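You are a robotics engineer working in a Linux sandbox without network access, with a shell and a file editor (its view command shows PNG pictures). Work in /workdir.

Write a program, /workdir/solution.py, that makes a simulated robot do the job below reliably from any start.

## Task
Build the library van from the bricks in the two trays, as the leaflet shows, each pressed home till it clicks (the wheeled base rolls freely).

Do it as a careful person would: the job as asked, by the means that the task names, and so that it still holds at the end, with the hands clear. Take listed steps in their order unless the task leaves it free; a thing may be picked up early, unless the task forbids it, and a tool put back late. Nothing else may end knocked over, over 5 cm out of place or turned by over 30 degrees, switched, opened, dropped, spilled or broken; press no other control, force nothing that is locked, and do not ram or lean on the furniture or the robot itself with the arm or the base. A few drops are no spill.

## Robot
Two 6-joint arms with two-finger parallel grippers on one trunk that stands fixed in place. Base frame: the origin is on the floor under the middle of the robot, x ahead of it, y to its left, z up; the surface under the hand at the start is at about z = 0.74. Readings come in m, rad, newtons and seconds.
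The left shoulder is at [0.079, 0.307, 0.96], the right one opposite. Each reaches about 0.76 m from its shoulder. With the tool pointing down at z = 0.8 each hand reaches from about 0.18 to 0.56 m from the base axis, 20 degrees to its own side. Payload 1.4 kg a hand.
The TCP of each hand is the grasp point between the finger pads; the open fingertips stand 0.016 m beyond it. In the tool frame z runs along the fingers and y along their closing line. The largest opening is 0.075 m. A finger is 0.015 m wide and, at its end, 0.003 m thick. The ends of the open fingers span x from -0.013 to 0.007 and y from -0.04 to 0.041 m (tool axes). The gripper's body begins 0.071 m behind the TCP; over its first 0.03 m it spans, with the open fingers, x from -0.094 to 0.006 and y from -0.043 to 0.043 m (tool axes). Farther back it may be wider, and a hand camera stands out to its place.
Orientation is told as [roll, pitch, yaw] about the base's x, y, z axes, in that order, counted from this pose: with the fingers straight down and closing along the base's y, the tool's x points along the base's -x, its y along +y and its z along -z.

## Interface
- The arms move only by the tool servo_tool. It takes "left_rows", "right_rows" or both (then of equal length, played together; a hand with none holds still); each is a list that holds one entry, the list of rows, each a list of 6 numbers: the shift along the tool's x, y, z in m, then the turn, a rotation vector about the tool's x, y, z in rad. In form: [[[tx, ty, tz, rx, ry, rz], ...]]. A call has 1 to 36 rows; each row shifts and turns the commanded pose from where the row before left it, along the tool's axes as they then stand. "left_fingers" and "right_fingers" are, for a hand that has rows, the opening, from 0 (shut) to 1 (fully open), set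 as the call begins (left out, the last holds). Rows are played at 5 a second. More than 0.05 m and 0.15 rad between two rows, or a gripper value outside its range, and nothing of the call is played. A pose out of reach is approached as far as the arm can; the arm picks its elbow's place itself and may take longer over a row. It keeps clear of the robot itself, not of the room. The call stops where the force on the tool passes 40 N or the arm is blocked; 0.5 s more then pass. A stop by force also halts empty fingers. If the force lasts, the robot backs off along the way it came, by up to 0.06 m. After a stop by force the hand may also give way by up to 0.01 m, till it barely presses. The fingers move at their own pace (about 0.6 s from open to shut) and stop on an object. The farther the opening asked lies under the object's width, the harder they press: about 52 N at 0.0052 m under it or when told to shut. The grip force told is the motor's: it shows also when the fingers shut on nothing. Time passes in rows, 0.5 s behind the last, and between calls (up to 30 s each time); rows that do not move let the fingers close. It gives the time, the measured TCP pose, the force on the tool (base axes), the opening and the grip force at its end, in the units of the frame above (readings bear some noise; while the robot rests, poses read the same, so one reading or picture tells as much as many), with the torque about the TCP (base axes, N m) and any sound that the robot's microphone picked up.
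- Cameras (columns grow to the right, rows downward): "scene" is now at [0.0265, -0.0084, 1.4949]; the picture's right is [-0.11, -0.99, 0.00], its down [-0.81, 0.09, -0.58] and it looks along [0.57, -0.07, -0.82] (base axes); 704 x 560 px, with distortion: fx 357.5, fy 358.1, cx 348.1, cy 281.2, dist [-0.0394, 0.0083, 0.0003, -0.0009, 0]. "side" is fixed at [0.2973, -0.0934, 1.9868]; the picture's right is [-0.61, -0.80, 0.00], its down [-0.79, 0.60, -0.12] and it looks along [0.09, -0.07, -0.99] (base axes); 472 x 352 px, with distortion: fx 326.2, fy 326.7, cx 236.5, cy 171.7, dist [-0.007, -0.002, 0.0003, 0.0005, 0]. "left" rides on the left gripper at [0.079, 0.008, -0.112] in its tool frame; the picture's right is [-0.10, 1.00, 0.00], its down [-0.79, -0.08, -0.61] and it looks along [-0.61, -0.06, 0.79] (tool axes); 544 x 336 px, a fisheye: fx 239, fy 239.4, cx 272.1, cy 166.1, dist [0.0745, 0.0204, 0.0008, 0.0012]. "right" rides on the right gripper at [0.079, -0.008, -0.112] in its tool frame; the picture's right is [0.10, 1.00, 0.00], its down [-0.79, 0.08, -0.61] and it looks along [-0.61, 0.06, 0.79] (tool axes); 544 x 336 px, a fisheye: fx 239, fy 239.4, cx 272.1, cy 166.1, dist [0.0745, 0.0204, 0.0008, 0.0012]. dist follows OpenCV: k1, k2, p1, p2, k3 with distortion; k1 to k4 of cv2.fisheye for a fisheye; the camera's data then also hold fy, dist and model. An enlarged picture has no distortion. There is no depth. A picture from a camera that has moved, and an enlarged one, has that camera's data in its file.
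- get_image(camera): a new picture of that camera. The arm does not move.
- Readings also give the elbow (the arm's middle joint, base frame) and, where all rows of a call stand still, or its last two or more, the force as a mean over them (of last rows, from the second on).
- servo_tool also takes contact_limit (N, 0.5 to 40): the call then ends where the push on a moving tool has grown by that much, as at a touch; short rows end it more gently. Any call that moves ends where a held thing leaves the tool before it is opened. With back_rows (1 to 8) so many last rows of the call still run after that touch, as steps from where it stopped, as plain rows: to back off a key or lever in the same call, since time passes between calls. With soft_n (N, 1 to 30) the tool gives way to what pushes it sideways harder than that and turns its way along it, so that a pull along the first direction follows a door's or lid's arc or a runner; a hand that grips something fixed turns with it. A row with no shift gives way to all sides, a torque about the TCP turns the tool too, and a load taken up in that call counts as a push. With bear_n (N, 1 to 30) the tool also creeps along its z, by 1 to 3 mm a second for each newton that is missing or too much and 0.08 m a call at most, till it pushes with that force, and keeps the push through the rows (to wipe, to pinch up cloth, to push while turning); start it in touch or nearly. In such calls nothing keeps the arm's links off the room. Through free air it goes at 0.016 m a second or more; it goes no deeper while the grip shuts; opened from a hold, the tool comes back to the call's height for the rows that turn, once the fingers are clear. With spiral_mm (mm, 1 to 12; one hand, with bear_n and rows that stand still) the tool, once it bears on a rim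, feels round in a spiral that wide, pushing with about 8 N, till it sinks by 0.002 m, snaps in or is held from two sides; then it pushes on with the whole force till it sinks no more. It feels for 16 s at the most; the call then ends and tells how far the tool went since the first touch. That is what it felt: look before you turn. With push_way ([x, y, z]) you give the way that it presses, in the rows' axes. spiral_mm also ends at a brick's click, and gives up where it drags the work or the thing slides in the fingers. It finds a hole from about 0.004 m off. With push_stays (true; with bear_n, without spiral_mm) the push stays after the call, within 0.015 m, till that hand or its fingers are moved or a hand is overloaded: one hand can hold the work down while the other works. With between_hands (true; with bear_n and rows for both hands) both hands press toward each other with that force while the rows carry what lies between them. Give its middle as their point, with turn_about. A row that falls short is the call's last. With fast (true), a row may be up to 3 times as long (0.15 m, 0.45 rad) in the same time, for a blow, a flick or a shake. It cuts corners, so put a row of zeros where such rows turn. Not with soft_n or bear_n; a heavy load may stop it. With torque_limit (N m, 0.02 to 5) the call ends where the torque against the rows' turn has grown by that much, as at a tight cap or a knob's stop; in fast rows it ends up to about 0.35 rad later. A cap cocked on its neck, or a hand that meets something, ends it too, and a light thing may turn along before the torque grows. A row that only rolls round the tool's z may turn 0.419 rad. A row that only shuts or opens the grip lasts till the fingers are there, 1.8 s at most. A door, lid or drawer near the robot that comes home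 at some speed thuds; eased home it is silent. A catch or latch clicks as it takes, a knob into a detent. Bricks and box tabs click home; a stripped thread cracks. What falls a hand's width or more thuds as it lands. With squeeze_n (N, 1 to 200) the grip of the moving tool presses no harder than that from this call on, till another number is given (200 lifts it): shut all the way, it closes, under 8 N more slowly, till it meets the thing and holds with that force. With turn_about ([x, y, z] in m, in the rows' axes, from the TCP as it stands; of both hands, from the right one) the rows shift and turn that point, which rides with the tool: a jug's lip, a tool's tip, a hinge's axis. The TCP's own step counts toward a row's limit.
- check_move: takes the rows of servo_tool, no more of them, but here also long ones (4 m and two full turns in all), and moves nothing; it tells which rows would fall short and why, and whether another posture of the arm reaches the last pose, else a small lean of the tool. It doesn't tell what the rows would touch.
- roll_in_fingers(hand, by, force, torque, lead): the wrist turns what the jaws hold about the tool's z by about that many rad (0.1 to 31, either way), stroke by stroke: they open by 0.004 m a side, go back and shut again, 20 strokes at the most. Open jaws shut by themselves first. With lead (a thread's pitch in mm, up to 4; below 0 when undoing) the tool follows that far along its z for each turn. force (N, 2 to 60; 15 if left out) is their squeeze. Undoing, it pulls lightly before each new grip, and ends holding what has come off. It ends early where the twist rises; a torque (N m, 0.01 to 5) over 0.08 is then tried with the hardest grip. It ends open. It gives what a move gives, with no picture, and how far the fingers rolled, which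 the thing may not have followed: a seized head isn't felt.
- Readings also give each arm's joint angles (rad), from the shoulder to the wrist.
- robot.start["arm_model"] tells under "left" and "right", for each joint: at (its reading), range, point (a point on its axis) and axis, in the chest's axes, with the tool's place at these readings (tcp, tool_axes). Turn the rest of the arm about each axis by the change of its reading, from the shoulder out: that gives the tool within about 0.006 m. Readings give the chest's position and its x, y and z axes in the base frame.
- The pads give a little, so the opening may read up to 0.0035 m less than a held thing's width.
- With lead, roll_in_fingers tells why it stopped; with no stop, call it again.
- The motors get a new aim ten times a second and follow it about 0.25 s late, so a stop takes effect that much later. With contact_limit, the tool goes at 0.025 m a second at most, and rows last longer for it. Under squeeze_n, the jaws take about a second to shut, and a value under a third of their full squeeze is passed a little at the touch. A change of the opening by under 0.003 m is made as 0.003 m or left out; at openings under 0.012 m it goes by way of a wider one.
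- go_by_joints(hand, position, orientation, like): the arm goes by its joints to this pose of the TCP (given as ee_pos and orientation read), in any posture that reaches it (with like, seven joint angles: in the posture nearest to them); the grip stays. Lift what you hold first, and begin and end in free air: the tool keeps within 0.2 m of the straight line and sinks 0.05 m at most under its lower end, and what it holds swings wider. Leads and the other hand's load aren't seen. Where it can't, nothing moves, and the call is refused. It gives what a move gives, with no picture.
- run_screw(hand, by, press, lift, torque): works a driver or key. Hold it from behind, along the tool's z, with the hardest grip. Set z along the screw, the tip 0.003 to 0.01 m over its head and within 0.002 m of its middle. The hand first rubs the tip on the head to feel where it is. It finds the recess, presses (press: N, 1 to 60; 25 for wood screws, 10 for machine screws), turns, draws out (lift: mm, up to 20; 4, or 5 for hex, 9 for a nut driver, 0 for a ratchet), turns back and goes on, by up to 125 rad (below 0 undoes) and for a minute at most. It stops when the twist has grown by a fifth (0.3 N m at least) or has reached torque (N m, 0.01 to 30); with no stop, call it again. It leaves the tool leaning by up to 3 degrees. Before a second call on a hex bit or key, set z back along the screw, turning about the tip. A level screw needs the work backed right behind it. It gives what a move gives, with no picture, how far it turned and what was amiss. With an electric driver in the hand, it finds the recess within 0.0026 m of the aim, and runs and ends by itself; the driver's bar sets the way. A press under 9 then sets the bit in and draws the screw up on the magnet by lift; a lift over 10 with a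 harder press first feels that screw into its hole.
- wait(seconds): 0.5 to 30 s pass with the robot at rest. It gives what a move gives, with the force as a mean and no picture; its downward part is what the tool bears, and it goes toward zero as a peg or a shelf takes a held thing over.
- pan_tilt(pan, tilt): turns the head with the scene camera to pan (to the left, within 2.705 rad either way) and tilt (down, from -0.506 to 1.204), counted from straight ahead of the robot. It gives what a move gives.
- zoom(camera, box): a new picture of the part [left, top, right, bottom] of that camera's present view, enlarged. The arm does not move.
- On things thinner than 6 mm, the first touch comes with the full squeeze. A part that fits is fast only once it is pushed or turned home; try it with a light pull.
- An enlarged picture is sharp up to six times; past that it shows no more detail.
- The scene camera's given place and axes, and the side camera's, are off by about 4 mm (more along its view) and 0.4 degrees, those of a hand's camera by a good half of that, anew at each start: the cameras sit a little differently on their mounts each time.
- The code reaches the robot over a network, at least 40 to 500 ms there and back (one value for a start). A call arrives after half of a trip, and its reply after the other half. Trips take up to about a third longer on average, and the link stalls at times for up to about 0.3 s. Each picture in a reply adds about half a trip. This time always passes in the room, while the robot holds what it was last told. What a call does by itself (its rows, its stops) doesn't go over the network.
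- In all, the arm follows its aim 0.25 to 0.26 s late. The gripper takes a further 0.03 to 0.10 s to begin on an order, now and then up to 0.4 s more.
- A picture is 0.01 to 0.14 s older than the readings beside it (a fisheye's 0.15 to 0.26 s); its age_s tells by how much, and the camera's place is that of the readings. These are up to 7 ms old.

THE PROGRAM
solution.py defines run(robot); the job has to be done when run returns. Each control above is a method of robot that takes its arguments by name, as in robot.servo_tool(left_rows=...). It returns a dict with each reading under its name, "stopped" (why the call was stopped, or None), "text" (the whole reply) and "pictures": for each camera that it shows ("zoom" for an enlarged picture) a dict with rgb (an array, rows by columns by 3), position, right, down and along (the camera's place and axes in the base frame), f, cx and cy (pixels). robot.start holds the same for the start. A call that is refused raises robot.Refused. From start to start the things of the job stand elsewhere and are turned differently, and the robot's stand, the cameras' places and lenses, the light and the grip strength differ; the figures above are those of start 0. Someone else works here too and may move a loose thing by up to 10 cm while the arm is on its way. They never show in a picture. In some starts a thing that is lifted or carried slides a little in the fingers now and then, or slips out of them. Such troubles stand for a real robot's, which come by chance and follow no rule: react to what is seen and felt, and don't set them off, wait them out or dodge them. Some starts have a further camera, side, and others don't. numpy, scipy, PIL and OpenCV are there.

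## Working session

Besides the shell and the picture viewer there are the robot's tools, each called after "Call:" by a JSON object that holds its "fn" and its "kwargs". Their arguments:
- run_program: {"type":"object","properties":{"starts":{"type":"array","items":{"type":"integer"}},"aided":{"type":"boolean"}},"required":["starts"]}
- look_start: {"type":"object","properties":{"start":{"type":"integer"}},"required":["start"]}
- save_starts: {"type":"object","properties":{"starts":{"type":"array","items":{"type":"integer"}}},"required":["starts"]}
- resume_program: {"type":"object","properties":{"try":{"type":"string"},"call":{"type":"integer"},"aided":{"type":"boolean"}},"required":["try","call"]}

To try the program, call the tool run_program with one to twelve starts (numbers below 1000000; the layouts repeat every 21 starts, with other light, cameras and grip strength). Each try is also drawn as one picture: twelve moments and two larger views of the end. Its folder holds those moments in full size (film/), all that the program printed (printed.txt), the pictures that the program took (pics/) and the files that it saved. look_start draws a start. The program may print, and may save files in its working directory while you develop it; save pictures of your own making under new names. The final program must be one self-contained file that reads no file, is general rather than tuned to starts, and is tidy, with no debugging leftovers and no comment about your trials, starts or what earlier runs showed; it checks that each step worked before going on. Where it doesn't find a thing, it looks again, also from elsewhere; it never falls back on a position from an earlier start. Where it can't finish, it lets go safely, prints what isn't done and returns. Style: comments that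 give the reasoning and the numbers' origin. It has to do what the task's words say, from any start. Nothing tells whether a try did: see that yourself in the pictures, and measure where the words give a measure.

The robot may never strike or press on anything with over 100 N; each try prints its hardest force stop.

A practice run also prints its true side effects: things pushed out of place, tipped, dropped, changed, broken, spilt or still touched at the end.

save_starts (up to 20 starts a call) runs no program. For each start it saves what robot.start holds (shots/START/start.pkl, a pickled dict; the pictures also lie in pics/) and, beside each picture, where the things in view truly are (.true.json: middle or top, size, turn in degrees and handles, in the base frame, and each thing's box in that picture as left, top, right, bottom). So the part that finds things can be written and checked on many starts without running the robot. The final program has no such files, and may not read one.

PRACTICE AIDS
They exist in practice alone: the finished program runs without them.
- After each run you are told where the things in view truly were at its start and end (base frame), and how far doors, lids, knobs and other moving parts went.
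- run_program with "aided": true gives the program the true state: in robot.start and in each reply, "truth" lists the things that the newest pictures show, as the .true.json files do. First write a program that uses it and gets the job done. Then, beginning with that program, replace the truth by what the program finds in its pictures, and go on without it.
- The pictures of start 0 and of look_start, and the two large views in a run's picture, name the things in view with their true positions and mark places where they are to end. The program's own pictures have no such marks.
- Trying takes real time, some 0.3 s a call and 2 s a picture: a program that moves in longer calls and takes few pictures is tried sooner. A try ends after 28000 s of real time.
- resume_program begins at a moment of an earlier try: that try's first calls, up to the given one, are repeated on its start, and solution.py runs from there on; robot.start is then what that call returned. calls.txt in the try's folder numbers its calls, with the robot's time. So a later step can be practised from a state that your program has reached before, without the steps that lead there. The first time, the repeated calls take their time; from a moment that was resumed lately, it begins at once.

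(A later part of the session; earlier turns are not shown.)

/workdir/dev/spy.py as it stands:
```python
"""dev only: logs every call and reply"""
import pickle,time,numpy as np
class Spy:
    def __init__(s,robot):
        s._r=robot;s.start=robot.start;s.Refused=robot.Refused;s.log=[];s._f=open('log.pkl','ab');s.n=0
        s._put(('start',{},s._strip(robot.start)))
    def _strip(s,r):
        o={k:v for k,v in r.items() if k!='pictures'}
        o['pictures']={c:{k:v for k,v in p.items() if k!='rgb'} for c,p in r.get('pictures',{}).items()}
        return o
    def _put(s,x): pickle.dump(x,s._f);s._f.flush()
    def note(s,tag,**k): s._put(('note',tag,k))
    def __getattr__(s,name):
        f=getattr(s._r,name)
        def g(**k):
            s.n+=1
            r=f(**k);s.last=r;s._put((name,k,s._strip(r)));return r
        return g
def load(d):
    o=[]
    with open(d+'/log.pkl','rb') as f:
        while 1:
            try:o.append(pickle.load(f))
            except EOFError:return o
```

```bash
cd /workdir; ls; wc -l src/*.py; ls runs | tail -15; cat dev/go.py; cat dev/lib.py
```

```text
dev
pics
runs
shots
solution.py
src
start0
    97 src/10_math.py
   282 src/20_shapes.py
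    34 src/25_gripper.py
   193 src/30_vision.py
   374 src/35_survey.py
   219 src/40_arm.py
   153 src/45_hand.py
   131 src/50_plan.py
   231 src/60_work.py
   216 src/70_fetch.py
   327 src/80_mount.py
   155 src/90_run.py
  2412 total
018_start0
019_start0
019_start21
020_start0
021_start0
022_start1
023_start1
023_start2
023_start3
023_start5
024_start3
025_start3
025_start7
026_start3
027_start3
import sys
# usage: go.py stop_after [try call start]
stop=sys.argv[1]
body="Job(robot)" if len(sys.argv)<3 else f"restore(robot,'/workdir/runs/{sys.argv[2]}/ck/{int(sys.argv[3]):04d}.pkl',{sys.argv[2].split('start')[1]})"
open('/workdir/solution.py','w').write(f'''import os;os.environ["OMP_NUM_THREADS"]=os.environ["OPENBLAS_NUM_THREADS"]="1"
import sys; sys.path.insert(0,'/workdir/dev')
from lib import *
from spy import Spy
def run(robot):
    cv2.setNumThreads(1)
    robot=Spy(robot);SPY[0]=robot;STOP_AFTER[0]={stop}
    try: {body}.work()
    except Enough: pass
''')
import glob as _g
for _f in sorted(_g.glob('/workdir/src/*.py')): exec(compile(open(_f).read(),_f,'exec'))
np.set_printoptions(precision=3,suppress=True,linewidth=170)
import os as _os
_N=[0];SPY=[None];VERBOSE=[True]
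def _ts(T):
    t=twist_of(T);return '['+' '.join('%.1f'%v for v in np.r_[t[:3]*1e3,t[3:]/DEG])+']'
def note(tag,picture=None,shapes=(),screens=None,keep=None,**k):
    n=SPY[0].n if SPY[0] else 0
    if keep is not None:
        with open('keep.pkl','ab') as o: _pk.dump(dict(n=n,tag=tag,keep=keep,k=k,camera=picture.camera,frames=[f for _,f in shapes]),o)
    def f(v):
        if isinstance(v,np.ndarray): return _ts(v) if v.shape==(4,4) else '['+' '.join('%.3g'%x for x in v.ravel())+']'
        return '%.3g'%v if isinstance(v,float) else str(v)
    with open('notes.txt','a') as o: print(n,tag,*[f'{a}={f(v)}' for a,v in k.items()],file=o)
    if picture is not None:
        _os.makedirs('fits',exist_ok=True);im=picture.rgb[:,:,::-1].copy()
        for i,(shape,frame) in enumerate(shapes):
            e=visible_edges(picture,shape,frame,screens[i] if isinstance(screens,list) else screens)
            for u in picture.project(apply(frame,e[:,:3]))[0]:
                if abs(u).max()<5000: cv2.circle(im,(int(u[0]*16),int(u[1]*16)),12,[(0,0,255),(255,0,255),(255,100,0)][i%3],-1,cv2.LINE_AA,4)
        for c,w in(((255,255,255),3),((0,0,0),1)): cv2.putText(im,f'{n} {tag}',(4,16),0,.55,c,w,cv2.LINE_AA)
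        _N[0]+=1;cv2.imwrite(f'fits/{n:04d}.jpg',im,[cv2.IMWRITE_JPEG_QUALITY,80])
import pickle as _pk,time as _time
STOP_AFTER=[99];T0=_time.time()
class Enough(Exception): pass
_SLOTS=[s for st in LEAFLET for s in st]
def checkpoint(job):
    n=SPY[0].n;_os.makedirs('ck',exist_ok=True)
    idx=lambda p: None if p is None else job.parts.index(p)
    S=dict(hands=[{k:v for k,v in h.__dict__.items() if k not in('robot','held','sounds','link')} for h in job.hands],held=[idx(h.held) for h in job.hands],
        parts=job.parts,van=idx(job.van),furniture=job.furniture,mounted=[_SLOTS.index(s) for s in job.mounted],site=job.site,builder=job.builder and job.hands.index(job.builder),n=n,
        rest={k:v for k,v in job.__dict__.items() if k not in('robot','hands','parts','van','furniture','mounted','site','builder','failures')})
    _pk.dump(S,open(f'ck/{n:04d}.pkl','wb'));note('ck',real=int(_time.time()-T0),cpu=int(_time.process_time()),mounted=len(job.mounted))
    if len(job.mounted)>=STOP_AFTER[0]: raise Enough()
def restore(robot,path,start):
    S=_pk.load(open(path,'rb'));robot.start=_pk.load(open(f'/workdir/shots/{start%21}/start.pkl','rb'))
    job=Job(robot);job.parts=S['parts'];job.van=job.parts[S['van']];job.furniture=S['furniture'];job.mounted=[_SLOTS[i] for i in S['mounted']];job.site=S['site']
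    for h,d,i in zip(job.hands,S['hands'],S['held']): d.pop('link',0);h.__dict__.update(d);h.held=None if i is None else job.parts[i]
    for p in job.parts: p.shape=SHAPES[p.kind]
    for s in job.mounted: job.van.shape=job.van.shape.joined(SHAPES[s.kind],s.frame)
    job.builder=None if S['builder'] is None else job.hands[S['builder']];job.__dict__.update(S['rest']);robot.n=S['n']
    if 'sounds' not in S['rest']: job.sounds['click']=len(job.mounted);job.latched=(len(job.mounted),0)
    for h in job.hands: h.sounds=job.sounds
    return job
```

```bash
cd /workdir; cat src/10_math.py src/20_shapes.py src/25_gripper.py
```

```text
import collections
import contextlib
import copy
import functools
import itertools
import math

import cv2
import numpy as np
from scipy.spatial import ConvexHull
from scipy.spatial.transform import Rotation

MM = 0.001
DEG = math.pi / 180


# ---------------------------------------------------------------------------
# Poses (4 x 4 matrices)
# ---------------------------------------------------------------------------

def turn(vector):
    """Rotation matrix of a rotation vector."""
    return cv2.Rodrigues(np.asarray(vector, float))[0]


def turns(axis, angles):
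    """Rotation matrices about one unit axis, for any array of angles."""
    cross, angles = np.cross(np.eye(3), axis), np.asarray(angles)[..., None, None]
    return np.eye(3) + np.sin(angles) * cross + (1 - np.cos(angles)) * (cross @ cross)


def turn_vector(matrix):
    return Rotation.from_matrix(matrix).as_rotvec()


def pose(rotation=np.eye(3), position=(0, 0, 0)):
    result = np.zeros(np.shape(rotation)[:-2] + (4, 4))
    result[..., :3, :3], result[..., :3, 3], result[..., 3, 3] = rotation, position, 1
    return result


def shift(x=0.0, y=0.0, z=0.0):
    return pose(position=(x, y, z))


def spin(x=0.0, y=0.0, z=0.0):
    return pose(turn((x, y, z)))


def flat(x, y, z, yaw):
    """Pose of something that stands level."""
    return pose(turn((0, 0, yaw)), (x, y, z))


def turned(frame, yaw):
    """The pose turned about the upright through its origin."""
    return pose(turn((0, 0, yaw)) @ frame[:3, :3], frame[:3, 3])


def inverse(frame):
    return pose(frame[:3, :3].T, -frame[:3, :3].T @ frame[:3, 3])


def apply(frame, points):
    return np.asarray(points) @ frame[:3, :3].T + frame[:3, 3]


def twist_of(frame):
    """Shift and rotation vector of a pose, as six numbers."""
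    return np.r_[frame[:3, 3], turn_vector(frame[:3, :3])]


def pose_of(twist):
    return pose(turn(twist[3:]), twist[:3])


def yaw_of(frame):
    return math.atan2(frame[1, 0], frame[0, 0])


def wrap(angle):
    return (angle + math.pi) % (2 * math.pi) - math.pi


def unit(vector):
    return np.asarray(vector) / (np.linalg.norm(vector) + 1e-12)


def turn_onto(vector, goal):
    """The least rotation that takes one unit vector to the other."""
    return turn(unit(np.cross(vector, goal)) * math.acos(min(1.0, np.dot(vector, goal))))


def axes_pose(axes, position):
    """Pose from three rounded axes."""
    return pose(Rotation.from_matrix(np.array(axes, float).T).as_matrix(), position)


# ---------------------------------------------------------------------------
# Models of the parts. Their measures come from fitting them to close-ups.
# A part's frame lies in the middle of its underside, x along its longer side
# (on a sloped brick: down the slope).
# ---------------------------------------------------------------------------

PITCH = 16 * MM
BRICK_HEIGHT = 19.2 * MM
PLATE_HEIGHT = 6.4 * MM
SIDE_GAP = 0.2 * MM                 # each side stands this far inside the grid
STUD_RADIUS, STUD_BORE, STUD_HEIGHT = 4.65 * MM, 2.9 * MM, 4.35 * MM
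TOE_HEIGHT = 6.6 * MM               # of a sloped brick's low end
WINDOW_POST, WINDOW_BAR = 4.8 * MM, 6 * MM
ROUND_RADIUS = 7.8 * MM
DECK_TOP, DECK_BOTTOM = 32.2 * MM, 22.6 * MM
KEEL = np.array([60, 29.5, 15.5]) * MM      # the block under the deck: half length, half width, underside
AXLE, AXLE_HEIGHT = 48.8 * MM, 14.2 * MM
WHEEL_RADIUS, HUB_RADIUS, WHEEL_FACES = 14.15 * MM, 7.7 * MM, (33 * MM, 46.2 * MM)


def half_spaces(corners):
    """Rows (n, d) of the planes n.p + d <= 0 that bound the corners' hull."""
    planes = ConvexHull(corners).equations
    return planes[np.unique(planes.round(5) + 0.0, axis=0, return_index=True)[1]]


def box_corners(low, high):
    return np.array(list(itertools.product(*zip(low, high))), float)


def face_points(corners, spacing):
    """Points all over a four-cornered face."""
    a, b, c, d = corners
    across = int(max(np.linalg.norm(b - a), np.linalg.norm(c - d)) / spacing) + 2
    along = int(max(np.linalg.norm(d - a), np.linalg.norm(c - b)) / spacing) + 2
    return np.linspace(np.linspace(a, b, across), np.linspace(d, c, across), along).reshape(-1, 3)


def box_points(corners, spacing):
    faces = ((0, 1, 3, 2), (4, 5, 7, 6), (0, 1, 5, 4), (2, 3, 7, 6), (0, 2, 6, 4), (1, 3, 7, 5))
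    return np.vstack([face_points(corners[list(face)], spacing) for face in faces])


class Solids:
    """Convex bodies, for hiding and collision tests."""

    def __init__(self, hulls=()):
        self.hulls = [np.asarray(hull) for hull in hulls]
        planes = [half_spaces(hull) for hull in self.hulls]
        count = max([len(p) for p in planes], default=1)
        self.planes = np.array([np.resize(p, (count, 4)) for p in planes]).reshape(-1, count, 4)

    def moved(self, frame):
        other = Solids()
        other.hulls = [apply(frame, hull) for hull in self.hulls]
        other.planes = self.planes @ inverse(frame)
        return other

    def __add__(self, more):
        both = Solids()
        both.hulls = self.hulls + more.hulls
        count = max(self.planes.shape[1], more.planes.shape[1])
        both.planes = np.concatenate([p[:, np.arange(count) % p.shape[1]]
                                      for p in (self.planes, more.planes)])
        return both

    def distance(self, points):
        """A lower bound of each point's distance from the bodies; negative inside."""
        if not self.hulls:
            return np.full(len(points), np.inf)
        return (self.planes[..., :3] @ points.T + self.planes[..., 3:]).max(1).min(0)

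    def hide(self, points, eye, grow=-0.15 * MM):
        """Which points cannot be seen from the eye."""
        hidden = np.zeros(len(points), bool)
        for planes in self.planes:
            at_point = planes[:, :3] @ points.T + (planes[:, 3:] - grow)
            at_eye = (planes[:, :3] @ eye + planes[:, 3] - grow)[:, None]
            crossing = at_point / (at_point - at_eye + 1e-15)
            enter = np.where(at_point > 0, np.where(at_eye > 0, 2, crossing), 0).max(0)
            leave = np.where(at_eye > 0, crossing, 1).min(0)
            hidden |= enter < leave
        return hidden


def line(start, end):
    """Points along an edge, each followed by the edge's direction; corners are left out."""
    start, end = np.array(start, float), np.array(end, float)
    length = np.linalg.norm(end - start)
    count = max(1, int(length / (2 * MM)))
    along = (np.arange(count)[:, None] + 0.75) / (count + 0.5)
    return np.hstack([start + along * (end - start), np.tile((end - start) / length, (count, 1))])


def ring(centre, radius, axis=2, count=16):
    """The same for a circle about one of the three axes."""
    angle = (np.arange(count) + 0.5) * 2 * math.pi / count
    first, second = np.eye(3)[(axis + 1) % 3], np.eye(3)[(axis + 2) % 3]
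    cos, sin = np.cos(angle)[:, None], np.sin(angle)[:, None]
    return np.hstack([centre + radius * (cos * first + sin * second), cos * second - sin * first])


def prism(profile, low, high):
    """Corners and edges of an (x, z) outline drawn out along y."""
    ends = [[(x, y, z) for x, z in profile] for y in (low, high)]
    edges = [line(a, b) for a, b in zip(*ends)]
    edges += [line(end[i - 1], end[i]) for end in ends for i in range(len(end))]
    return np.array(ends[0] + ends[1]), np.vstack(edges)


def rectangle(half, bottom, top):
    return [(-half, bottom), (half, bottom), (half, top), (-half, top)]


def rests(*tips):
    """Upright, and then tipped by each of these angles (degrees about x and y)."""
    return [spin(x * DEG, y * DEG) for x, y in ((0, 0), *tips)]


ANY_SIDE = rests((90, 0), (-90, 0), (0, 90), (0, -90), (180, 0))


class Shape:
    """Something rigid: its bodies, their edges, its cylinders (two ends and a radius), and how it can lie."""

    def __init__(self, hulls, edges, studs=(), barrels=(), sides=ANY_SIDE[:1]):
        self.bare_edges, self.rests = np.vstack(edges), sides
        self.studs = np.array(studs, float).reshape(-1, 3)
        self.barrels = list(barrels)
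        self.bodies = Solids(hulls)
        up = np.array([0, 0, STUD_HEIGHT])
        stud = np.vstack([ring(up, STUD_RADIUS), ring(up, STUD_BORE), ring(0 * up, STUD_RADIUS, count=12)])
        self.edges = np.vstack([self.bare_edges] + [stud + np.r_[at, 0, 0, 0] for at in self.studs])
        knob = Solids([np.vstack([ring(z, STUD_RADIUS, count=8)[:, :3] for z in (0 * up, up)])])
        self.solids = sum((knob.moved(pose(position=at)) for at in self.studs), self.bodies)
        self.corners = np.vstack(self.solids.hulls)
        self.low, self.high = self.corners.min(0), self.corners.max(0)
        self.middle = (self.low + self.high) / 2
        self.box = Solids([box_corners(self.low, self.high)])

    def joined(self, other, frame):
        """This with the other set on it at that pose, less the studs and edges that get covered."""
        added = other.bodies.moved(frame)
        studs = np.vstack([self.studs[added.distance(self.studs + (0, 0, 2 * MM)) > 0], apply(frame, other.studs)])
        edges = [self.bare_edges[added.distance(self.bare_edges[:, :3]) > 0.45 * MM],
                 np.hstack([apply(frame, other.bare_edges[:, :3]), other.bare_edges[:, 3:] @ frame[:3, :3].T])]
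        barrels = [(apply(frame, start), apply(frame, end), radius) for start, end, radius in other.barrels]
        return Shape(self.bodies.hulls + added.hulls, edges, studs, self.barrels + barrels)

    def rest_at(self, frame):
        """Which of the rests is nearest to this pose; 0 is upright."""
        return int(np.argmax([rest[2, :3] @ frame[2, :3] for rest in self.rests]))

    def set_on(self, height, frame):
        """The pose raised or lowered till the lowest corner is at that height."""
        return shift(z=height - apply(frame, self.corners)[:, 2].min()) @ frame

    def settled(self, height, frame):
        """The pose, near this one, in which the shape lies flat on that level."""
        up = frame[:3, :3] @ self.rests[self.rest_at(frame)][2, :3]
        return self.set_on(height, pose(turn_onto(up, (0, 0, 1)) @ frame[:3, :3], frame[:3, 3]))

    def seen_from(self, eye):
        """The edge points, with the cylinders' outlines, that show from there."""
        edges = [self.edges]
        for start, end, radius in self.barrels:
            side = np.cross(end - start, eye - start)
            side *= radius / (np.linalg.norm(side) + 1e-12)
            edges += [line(start + s, end + s) for s in (side, -side)]
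        edges = np.vstack(edges)
        return edges[~self.solids.hide(edges[:, :3], eye)]


def stud_grid(columns, rows, height):
    return [((i - (columns - 1) / 2) * PITCH, (j - (rows - 1) / 2) * PITCH, height)
            for i in range(columns) for j in range(rows)]


def half_width(studs):
    return studs * PITCH / 2 - SIDE_GAP


def make_brick(columns, rows, height):
    hull, edges = prism(rectangle(half_width(columns), 0, height), -half_width(rows), half_width(rows))
    return Shape([hull], [edges], stud_grid(columns, rows, height), sides=ANY_SIDE)


def make_slope(rows):
    half, height = half_width(2), BRICK_HEIGHT
    profile = [(-half, 0), (half, 0), (half, TOE_HEIGHT), (0, height), (-half, height)]
    hull, edges = prism(profile, -half_width(rows), half_width(rows))
    # It can't stand on its toe; upside down it lies on that and on its studs.
    sides = rests((90, 0), (-90, 0), (0, -90), (0, 138.5))
    return Shape([hull], [edges], stud_grid(2, rows, height)[:rows], sides=sides)


def make_window(columns):
    half, depth, height = half_width(columns), half_width(1), 2 * BRICK_HEIGHT
    inner, sill, lintel = half - WINDOW_POST, WINDOW_BAR, height - WINDOW_BAR
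    bars = [box_corners((a, -depth, c), (b, depth, d)) for a, b, c, d in (
        (-half, half, 0, sill), (-half, half, lintel, height),
        (-half, -inner, 0, height), (inner, half, 0, height))]
    edges = [prism(profile, -depth, depth)[1]
             for profile in (rectangle(half, 0, height), rectangle(inner, sill, lintel))]
    return Shape(bars, edges, stud_grid(columns, 1, height), sides=ANY_SIDE)


def make_round():
    ends = np.array([(0, 0, 0), (0, 0, BRICK_HEIGHT)])
    hull = np.vstack([ring(end, ROUND_RADIUS, count=12)[:, :3] for end in ends])
    rims = [ring(end, ROUND_RADIUS, count=24) for end in ends]
    return Shape([hull], rims, ends[1:], [(*ends, ROUND_RADIUS)], ANY_SIDE)


def make_base():
    deck, deck_edges = prism(rectangle(half_width(8), DECK_BOTTOM, DECK_TOP), -half_width(4), half_width(4))
    keel, keel_edges = prism(rectangle(KEEL[0], KEEL[2], DECK_BOTTOM), -KEEL[1], KEEL[1])
    hulls, edges, barrels = [deck, keel], [deck_edges, keel_edges[keel_edges[:, 2] < DECK_BOTTOM - MM]], []
    for x, side in itertools.product((-AXLE, AXLE), (-1, 1)):
        ends = np.array([(x, side * y, AXLE_HEIGHT) for y in WHEEL_FACES])
        hulls.append(np.vstack([ring(end, WHEEL_RADIUS, 1, 14)[:, :3] for end in ends]))
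        edges += [ring(end, WHEEL_RADIUS, 1, 32) for end in ends] + [ring(ends[1], HUB_RADIUS, 1, 20)]
        barrels.append((*ends, WHEEL_RADIUS))
    return Shape(hulls, edges, stud_grid(8, 4, DECK_TOP), barrels)


SHAPES = {
    "base": make_base(),
    "brick 2x4": make_brick(4, 2, BRICK_HEIGHT),
    "brick 1x2": make_brick(2, 1, BRICK_HEIGHT),
    "plate 2x4": make_brick(4, 2, PLATE_HEIGHT),
    "plate 3x4": make_brick(4, 3, PLATE_HEIGHT),
    "slope 2x4": make_slope(4),
    "slope 2x2": make_slope(2),
    "window 1x2": make_window(2),
    "window 1x4": make_window(4),
    "round 1x1": make_round(),
}


def symmetries(kind):
    """The turns about its upright axis that leave a part as it is."""
    step = 15 if kind == "round 1x1" else 360 if kind.startswith("slope") else 180
    return [spin(z=angle * DEG) for angle in range(0, 360, step)]


# ---------------------------------------------------------------------------
# The leaflet
# ---------------------------------------------------------------------------

class Slot:
    """A part's place on the base: in studs from its middle toward the front (u)
    and the left (v), in plates over the deck, and its yaw in degrees."""

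    def __init__(self, colour, kind, u, v, level, yaw):
        self.colour, self.kind, self.u, self.v = colour, kind, u, v
        self.frame = flat(u * PITCH, v * PITCH, DECK_TOP + level * PLATE_HEIGHT, yaw * DEG)

    def __str__(self):
        return f"{self.colour} {self.kind} at ({self.u}, {self.v})"


# The steps as the leaflet on the table pictures them.
LEAFLET = [
    [Slot("teal", "brick 2x4", -2, v, 0, 0) for v in (-1, 1)],
    [Slot("teal", "brick 2x4", 1, 0, 0, 90), Slot("teal", "slope 2x4", 3, 0, 0, 0)],
    [Slot(colour, "brick 1x2", i - 2.5, 0, 3, 90) for i, colour in enumerate(("red", "yellow", "blue"))],
    [Slot(colour, "brick 1x2", i - 2.5, 0, 6, 90) for i, colour in enumerate(("green", "purple", "orange"))],
    [Slot("white", "window 1x2", 1, v, 3, 0) for v in (-1.5, 1.5)],
    [Slot("white", "window 1x4", u, 0, 3, 90) for u in (-3.5, 2.5)],
    [Slot("teal", "plate 2x4", -2, v, 9, 0) for v in (-1, 1)] + [Slot("white", "plate 3x4", 1.5, 0, 9, 90)],
    [Slot("yellow", "slope 2x2", -3, 0, 10, 0), Slot("yellow", "slope 2x2", -1, 0, 10, 180),
     Slot("orange", "round 1x1", 1.5, -0.5, 10, 0)],
]


def studs_under(slot):
    """The studs that hold a part, in its own frame."""
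    studs = [apply(other.frame, SHAPES[other.kind].studs) for step in LEAFLET for other in step]
    studs = apply(inverse(slot.frame), np.vstack(studs + [SHAPES["base"].studs]))
    return studs[(np.abs(studs) < (*SHAPES[slot.kind].high[:2], MM)).all(1)]

# ---------------------------------------------------------------------------
# The gripper, in the tool's axes
# ---------------------------------------------------------------------------

FULL_OPENING = 0.075
NOTHING_HELD = 8 * MM       # half the width of the narrowest part
FINGERTIP = 16 * MM
# Sections of a finger in mm: distance behind its tip, thickness, and how far it
# reaches along -x. It ends at x = 6 on the camera's side. Measured with the
# other hand's camera.
FINGER = np.array([(0, 3, 7), (15, 5.5, 21), (28, 10, 33), (55, 26, 58), (87, 26, 88)]) * MM
FINGER_FRONT = 6 * MM
HOUSING = [box_corners((-0.094, -0.052, -0.10), (0.008, 0.052, -0.071)),
           box_corners((-0.078, -0.034, -0.20), (-0.01, 0.034, -0.10)),
           box_corners((-0.01, -0.014, -0.128), (0.07, 0.014, -0.112)),     # the camera's stalk
           box_corners((0.066, -0.026, -0.138), (0.104, 0.026, -0.102))]    # the camera


def finger_sections(opening, side):
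    """Four corners for each section: inner front, outer front, outer back, inner back."""
    return np.array([[(x, side * (opening / 2 + y), FINGERTIP - behind)
                      for x, y in ((FINGER_FRONT, 0), (FINGER_FRONT, thick), (-back, thick), (-back, 0))]
                     for behind, thick, back in FINGER])


def make_fingers(opening):
    hulls, edges = [], []
    for side in (-1, 1):
        sections = finger_sections(opening, side)
        hulls += [np.vstack(pair) for pair in zip(sections, sections[1:])]
        edges += [line(a[corner], b[corner]) for a, b in zip(sections[:2], sections[1:]) for corner in (1, 3)]
        edges += [line(sections[0, 0], sections[0, corner]) for corner in (1, 3)]
    return Shape(hulls, edges)
```

```bash
cd /workdir; cat src/30_vision.py
```

```text
# ---------------------------------------------------------------------------
# Fitting a model to a picture
# ---------------------------------------------------------------------------

class Picture:
    """An enlarged (so undistorted) picture, with the camera's pose in the base frame."""

    def __init__(self, data, camera=None):
        self.rgb = np.asarray(data["rgb"])
        self.f, self.centre = data["f"], np.array([data["cx"], data["cy"]])
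        self.size = np.array(self.rgb.shape[1::-1])
        self.camera = camera_pose(data) if camera is None else camera
        # How well a level's height and tilt are known in it: a hand's camera is less sure of its place.
        self.level_spread = (0.5 * MM, 0.005) if camera is None else (5 * MM, 0.02)
        self.smooth = cv2.GaussianBlur(self.rgb.astype(np.float32), (0, 0), 1.0)
        self.slopes = [cv2.Sobel(self.smooth, cv2.CV_32F, 1 - axis, axis, scale=1 / 8) for axis in (0, 1)]
        # What counts as a faint edge: well above the grain, and less where it is dark.
        grain = np.median(np.abs(self.slopes[0][::3, ::3]))
        light = cv2.blur(self.smooth.mean(2), (7, 7))
        self.faint = (1.0 + 4 * grain) * (0.35 + light / 220)
        self.fields = {}

    @property
    def eye(self):
        return self.camera[:3, 3]

    def cut_out(self, cut):
        """The part [rows, columns] as a picture of its own."""
        other = copy.copy(self)
        other.rgb, other.smooth, other.faint = self.rgb[cut], self.smooth[cut], self.faint[cut]
        other.slopes, other.fields = [slope[cut] for slope in self.slopes], {}
        other.centre = self.centre - (cut[1].start, cut[0].start)
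        other.size = np.array(other.rgb.shape[1::-1])
        return other

    def project(self, points):
        """Pixels and depths of base-frame points."""
        local = apply(inverse(self.camera), points)
        depth = np.maximum(local[..., 2:], 1e-3)
        return self.f * local[..., :2] / depth + self.centre, depth[..., 0]

    def on_level(self, pixels, height):
        """Where the rays of these pixels meet a level plane."""
        pixels = np.asarray(pixels, float)
        rays = np.concatenate([(pixels - self.centre) / self.f, np.ones_like(pixels[..., :1])], -1)
        rays = rays @ self.camera[:3, :3].T
        return self.eye + rays * (height - self.eye[2]) / rays[..., 2:]

    def holds(self, pixels, margin=2):
        return ((pixels > margin) & (pixels < self.size - 1 - margin)).all(-1)

    def scale_at(self, point):
        """Pixels per metre there."""
        return self.f / self.project(point)[1]

    def sample(self, image, pixels):
        pixels = np.asarray(pixels, np.float32)
        grid = pixels.reshape(len(pixels), -1, 2)
        found = cv2.remap(image, grid, None, cv2.INTER_LINEAR, borderMode=cv2.BORDER_REPLICATE)
        return found.reshape(pixels.shape[:-1] + image.shape[2:])

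    def edges_across(self, pixels, normals, reach):
        """Offsets and weights (0 to 1) of all edges that cross each short search line."""
        steps = np.arange(-reach - 1, reach + 2)
        spots = pixels[:, None] + steps[:, None] * normals[:, None]
        gx, gy = (self.sample(slope, spots) for slope in self.slopes)
        nx, ny = normals[:, 0, None, None], normals[:, 1, None, None]
        across = np.sqrt(((gx * nx + gy * ny) ** 2).mean(2))
        along = np.sqrt(((gx * ny - gy * nx) ** 2).mean(2))
        before, here, after = across[:, :-2], across[:, 1:-1], across[:, 2:]
        peak = (here > before) & (here >= after)
        offsets = steps[1:-1] + np.where(peak, 0.5 * (before - after) / (before - 2 * here + after - 1e-9), 0)
        faint = self.sample(self.faint, spots[:, 1:-1])
        clear = np.maximum(here - 1.5 * along[:, 1:-1], 0) ** 2
        return offsets, peak * clear / (here ** 2 + faint ** 2)

    def direction_field(self, shrink):
        """Edge direction (doubled angle) times certainty, at a coarser scale."""
        if shrink not in self.fields:
            small = cv2.resize(self.smooth, None, fx=1 / shrink, fy=1 / shrink, interpolation=cv2.INTER_AREA)
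            faint = cv2.resize(self.faint, small.shape[1::-1], interpolation=cv2.INTER_AREA)
            gx, gy = (cv2.Sobel(small, cv2.CV_32F, 1 - axis, axis, scale=1 / 8) for axis in (0, 1))
            xx, yy, xy = (gx * gx).mean(2), (gy * gy).mean(2), (gx * gy).mean(2)
            norm = xx + yy + (faint * (1 + 0.5 * shrink)) ** 2
            self.fields[shrink] = np.dstack([(xx - yy) / norm, 2 * xy / norm])
        return self.fields[shrink]


def camera_pose(data):
    return axes_pose([data[axis] for axis in ("right", "down", "along")], data["position"])


def visible_edges(picture, shape, frame, screens=None):
    """The model's edge points that neither it nor the screens (base frame) hide."""
    edges = shape.seen_from(apply(inverse(frame), picture.eye))
    if screens is not None:
        edges = edges[~screens.hide(apply(frame, edges[:, :3]), picture.eye, grow=0.7 * MM)]
    return edges


def trace(picture, edges, frame):
    """Pixels of edge points and the edges' normals in the picture."""
    pixels = picture.project(apply(frame, edges[:, :3]))[0]
    tangents = picture.project(apply(frame, edges[:, :3] + 1e-4 * edges[:, 3:]))[0] - pixels
    tangents /= np.linalg.norm(tangents, axis=1)[:, None] + 1e-12
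    return pixels, tangents[:, ::-1] * (1, -1)


def search(picture, shape, guesses, reach, screens=None, cell=0.9 * MM, lying=True):
    """Slide each guess over the picture; give (score, pose) of its best match, best first.

    A match scores the agreement of the edges' directions, which averages to
    nothing over clutter. The pose is moved along the level it is lying on, or
    else square to the line of sight.
    """
    scale = picture.scale_at(apply(guesses[0], shape.middle))
    shrink = max(1, round(scale * cell))
    span = int(reach * scale / shrink) + 1
    field = cv2.copyMakeBorder(picture.direction_field(shrink), *[2 * span] * 4, cv2.BORDER_CONSTANT)
    windows = np.lib.stride_tricks.sliding_window_view(field, (2 * span + 1, 2 * span + 1), (0, 1))
    matches = []
    for guess in guesses:
        edges = visible_edges(picture, shape, guess, screens)
        edges = edges[np.linspace(0, len(edges) - 1, min(len(edges), 400)).astype(int)]
        pixels, normals = trace(picture, edges, guess)
        cells = np.rint((pixels + 0.5) / shrink - 0.5).astype(int) + span
        inside = ((cells >= 0) & (cells < windows.shape[1::-1])).all(1)
        if inside.sum() < 12:
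            continue
        nx, ny = normals[inside].T
        wanted = np.stack([nx * nx - ny * ny, 2 * nx * ny], 1).astype(np.float32)
        scores = np.tensordot(wanted, windows[cells[inside, 1], cells[inside, 0]], 2) / len(edges)
        row, column = np.unravel_index(scores.argmax(), scores.shape)
        middle = apply(guess, shape.middle)
        pixel = picture.project(middle)[0] + (np.array([column, row]) - span) * shrink
        ray = picture.camera[:3, :3] @ np.r_[(pixel - picture.centre) / picture.f, 1]
        normal = np.array([0, 0, 1]) if lying else ray
        spot = picture.eye + ray * ((middle - picture.eye) @ normal) / (ray @ normal)
        matches.append((float(scores.max()), pose(position=spot - middle) @ guess))
    return sorted(matches, key=lambda match: -match[0])


class Fit:
    """A fitted pose, the share of the model's edge points found there, and how many there are."""

    def __init__(self, frame, score=0.0, count=0):
        self.frame, self.score, self.count = frame, score, count


def lying_spread(sideways, height, tilt, yaw):
    """The spread, for refine, of something that lies on a level."""
    return [sideways, sideways, height, tilt, tilt, yaw]


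def refine(picture, shape, guess, spread, reach=2 * MM, screens=None, prior=None):
    """Pull the model's edges onto the picture's.

    spread: how far the pose may be from the prior (default: the guess), as three
    shifts and three turns in the base's axes. Every edge near a model point
    pulls on it, inside a window that narrows step by step.
    """
    frame, prior = guess, guess if prior is None else prior
    per_spread = np.kron(np.eye(2), prior[:3, :3]) / np.array(spread)[:, None]
    stiffness = per_spread.T @ per_spread
    widest = max(2.0, reach * picture.scale_at(apply(guess, shape.middle)))
    for stage, window in enumerate((widest, max(2.0, widest / 2), 2.0)):
        if stage != 1:
            edges = visible_edges(picture, shape, frame, screens)
        pixels, normals = trace(picture, edges, frame)
        inside = picture.holds(pixels)
        if inside.sum() < 12:
            return Fit(guess)
        points, pixels, normals = edges[inside, :3], pixels[inside], normals[inside]
        offsets, weights = picture.edges_across(pixels, normals, int(window) + 2)
        # How each point moves along its normal when the pose changes.
        local = inverse(picture.camera) @ frame
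        x, y, z = apply(local, points).T
        nx, ny = normals.T
        pull = np.stack([nx, ny, -(nx * x + ny * y) / z], 1) * (picture.f / z)[:, None] @ local[:3, :3]
        rates = np.hstack([pull, np.cross(points, pull)])
        away, change = twist_of(inverse(prior) @ frame), np.zeros(6)
        for width in np.geomspace(window / 2, max(0.8, window / 5), 7):
            near = weights * np.exp(-0.5 * ((offsets - (rates @ change)[:, None]) / width) ** 2)
            total = near.sum(1)
            targets = (near * offsets).sum(1) / (total + 1e-9)
            # Neighbouring points err alike, so each counts as thrice as vague as the window.
            trust = total / (total + 0.3) / (3 * width) ** 2
            normal = rates.T @ (rates * trust[:, None]) + stiffness
            change = np.linalg.solve(normal, rates.T @ (trust * targets) - stiffness @ away)
        frame = frame @ pose_of(change)
    return Fit(frame, float(near.max(1).mean()), len(points))
```

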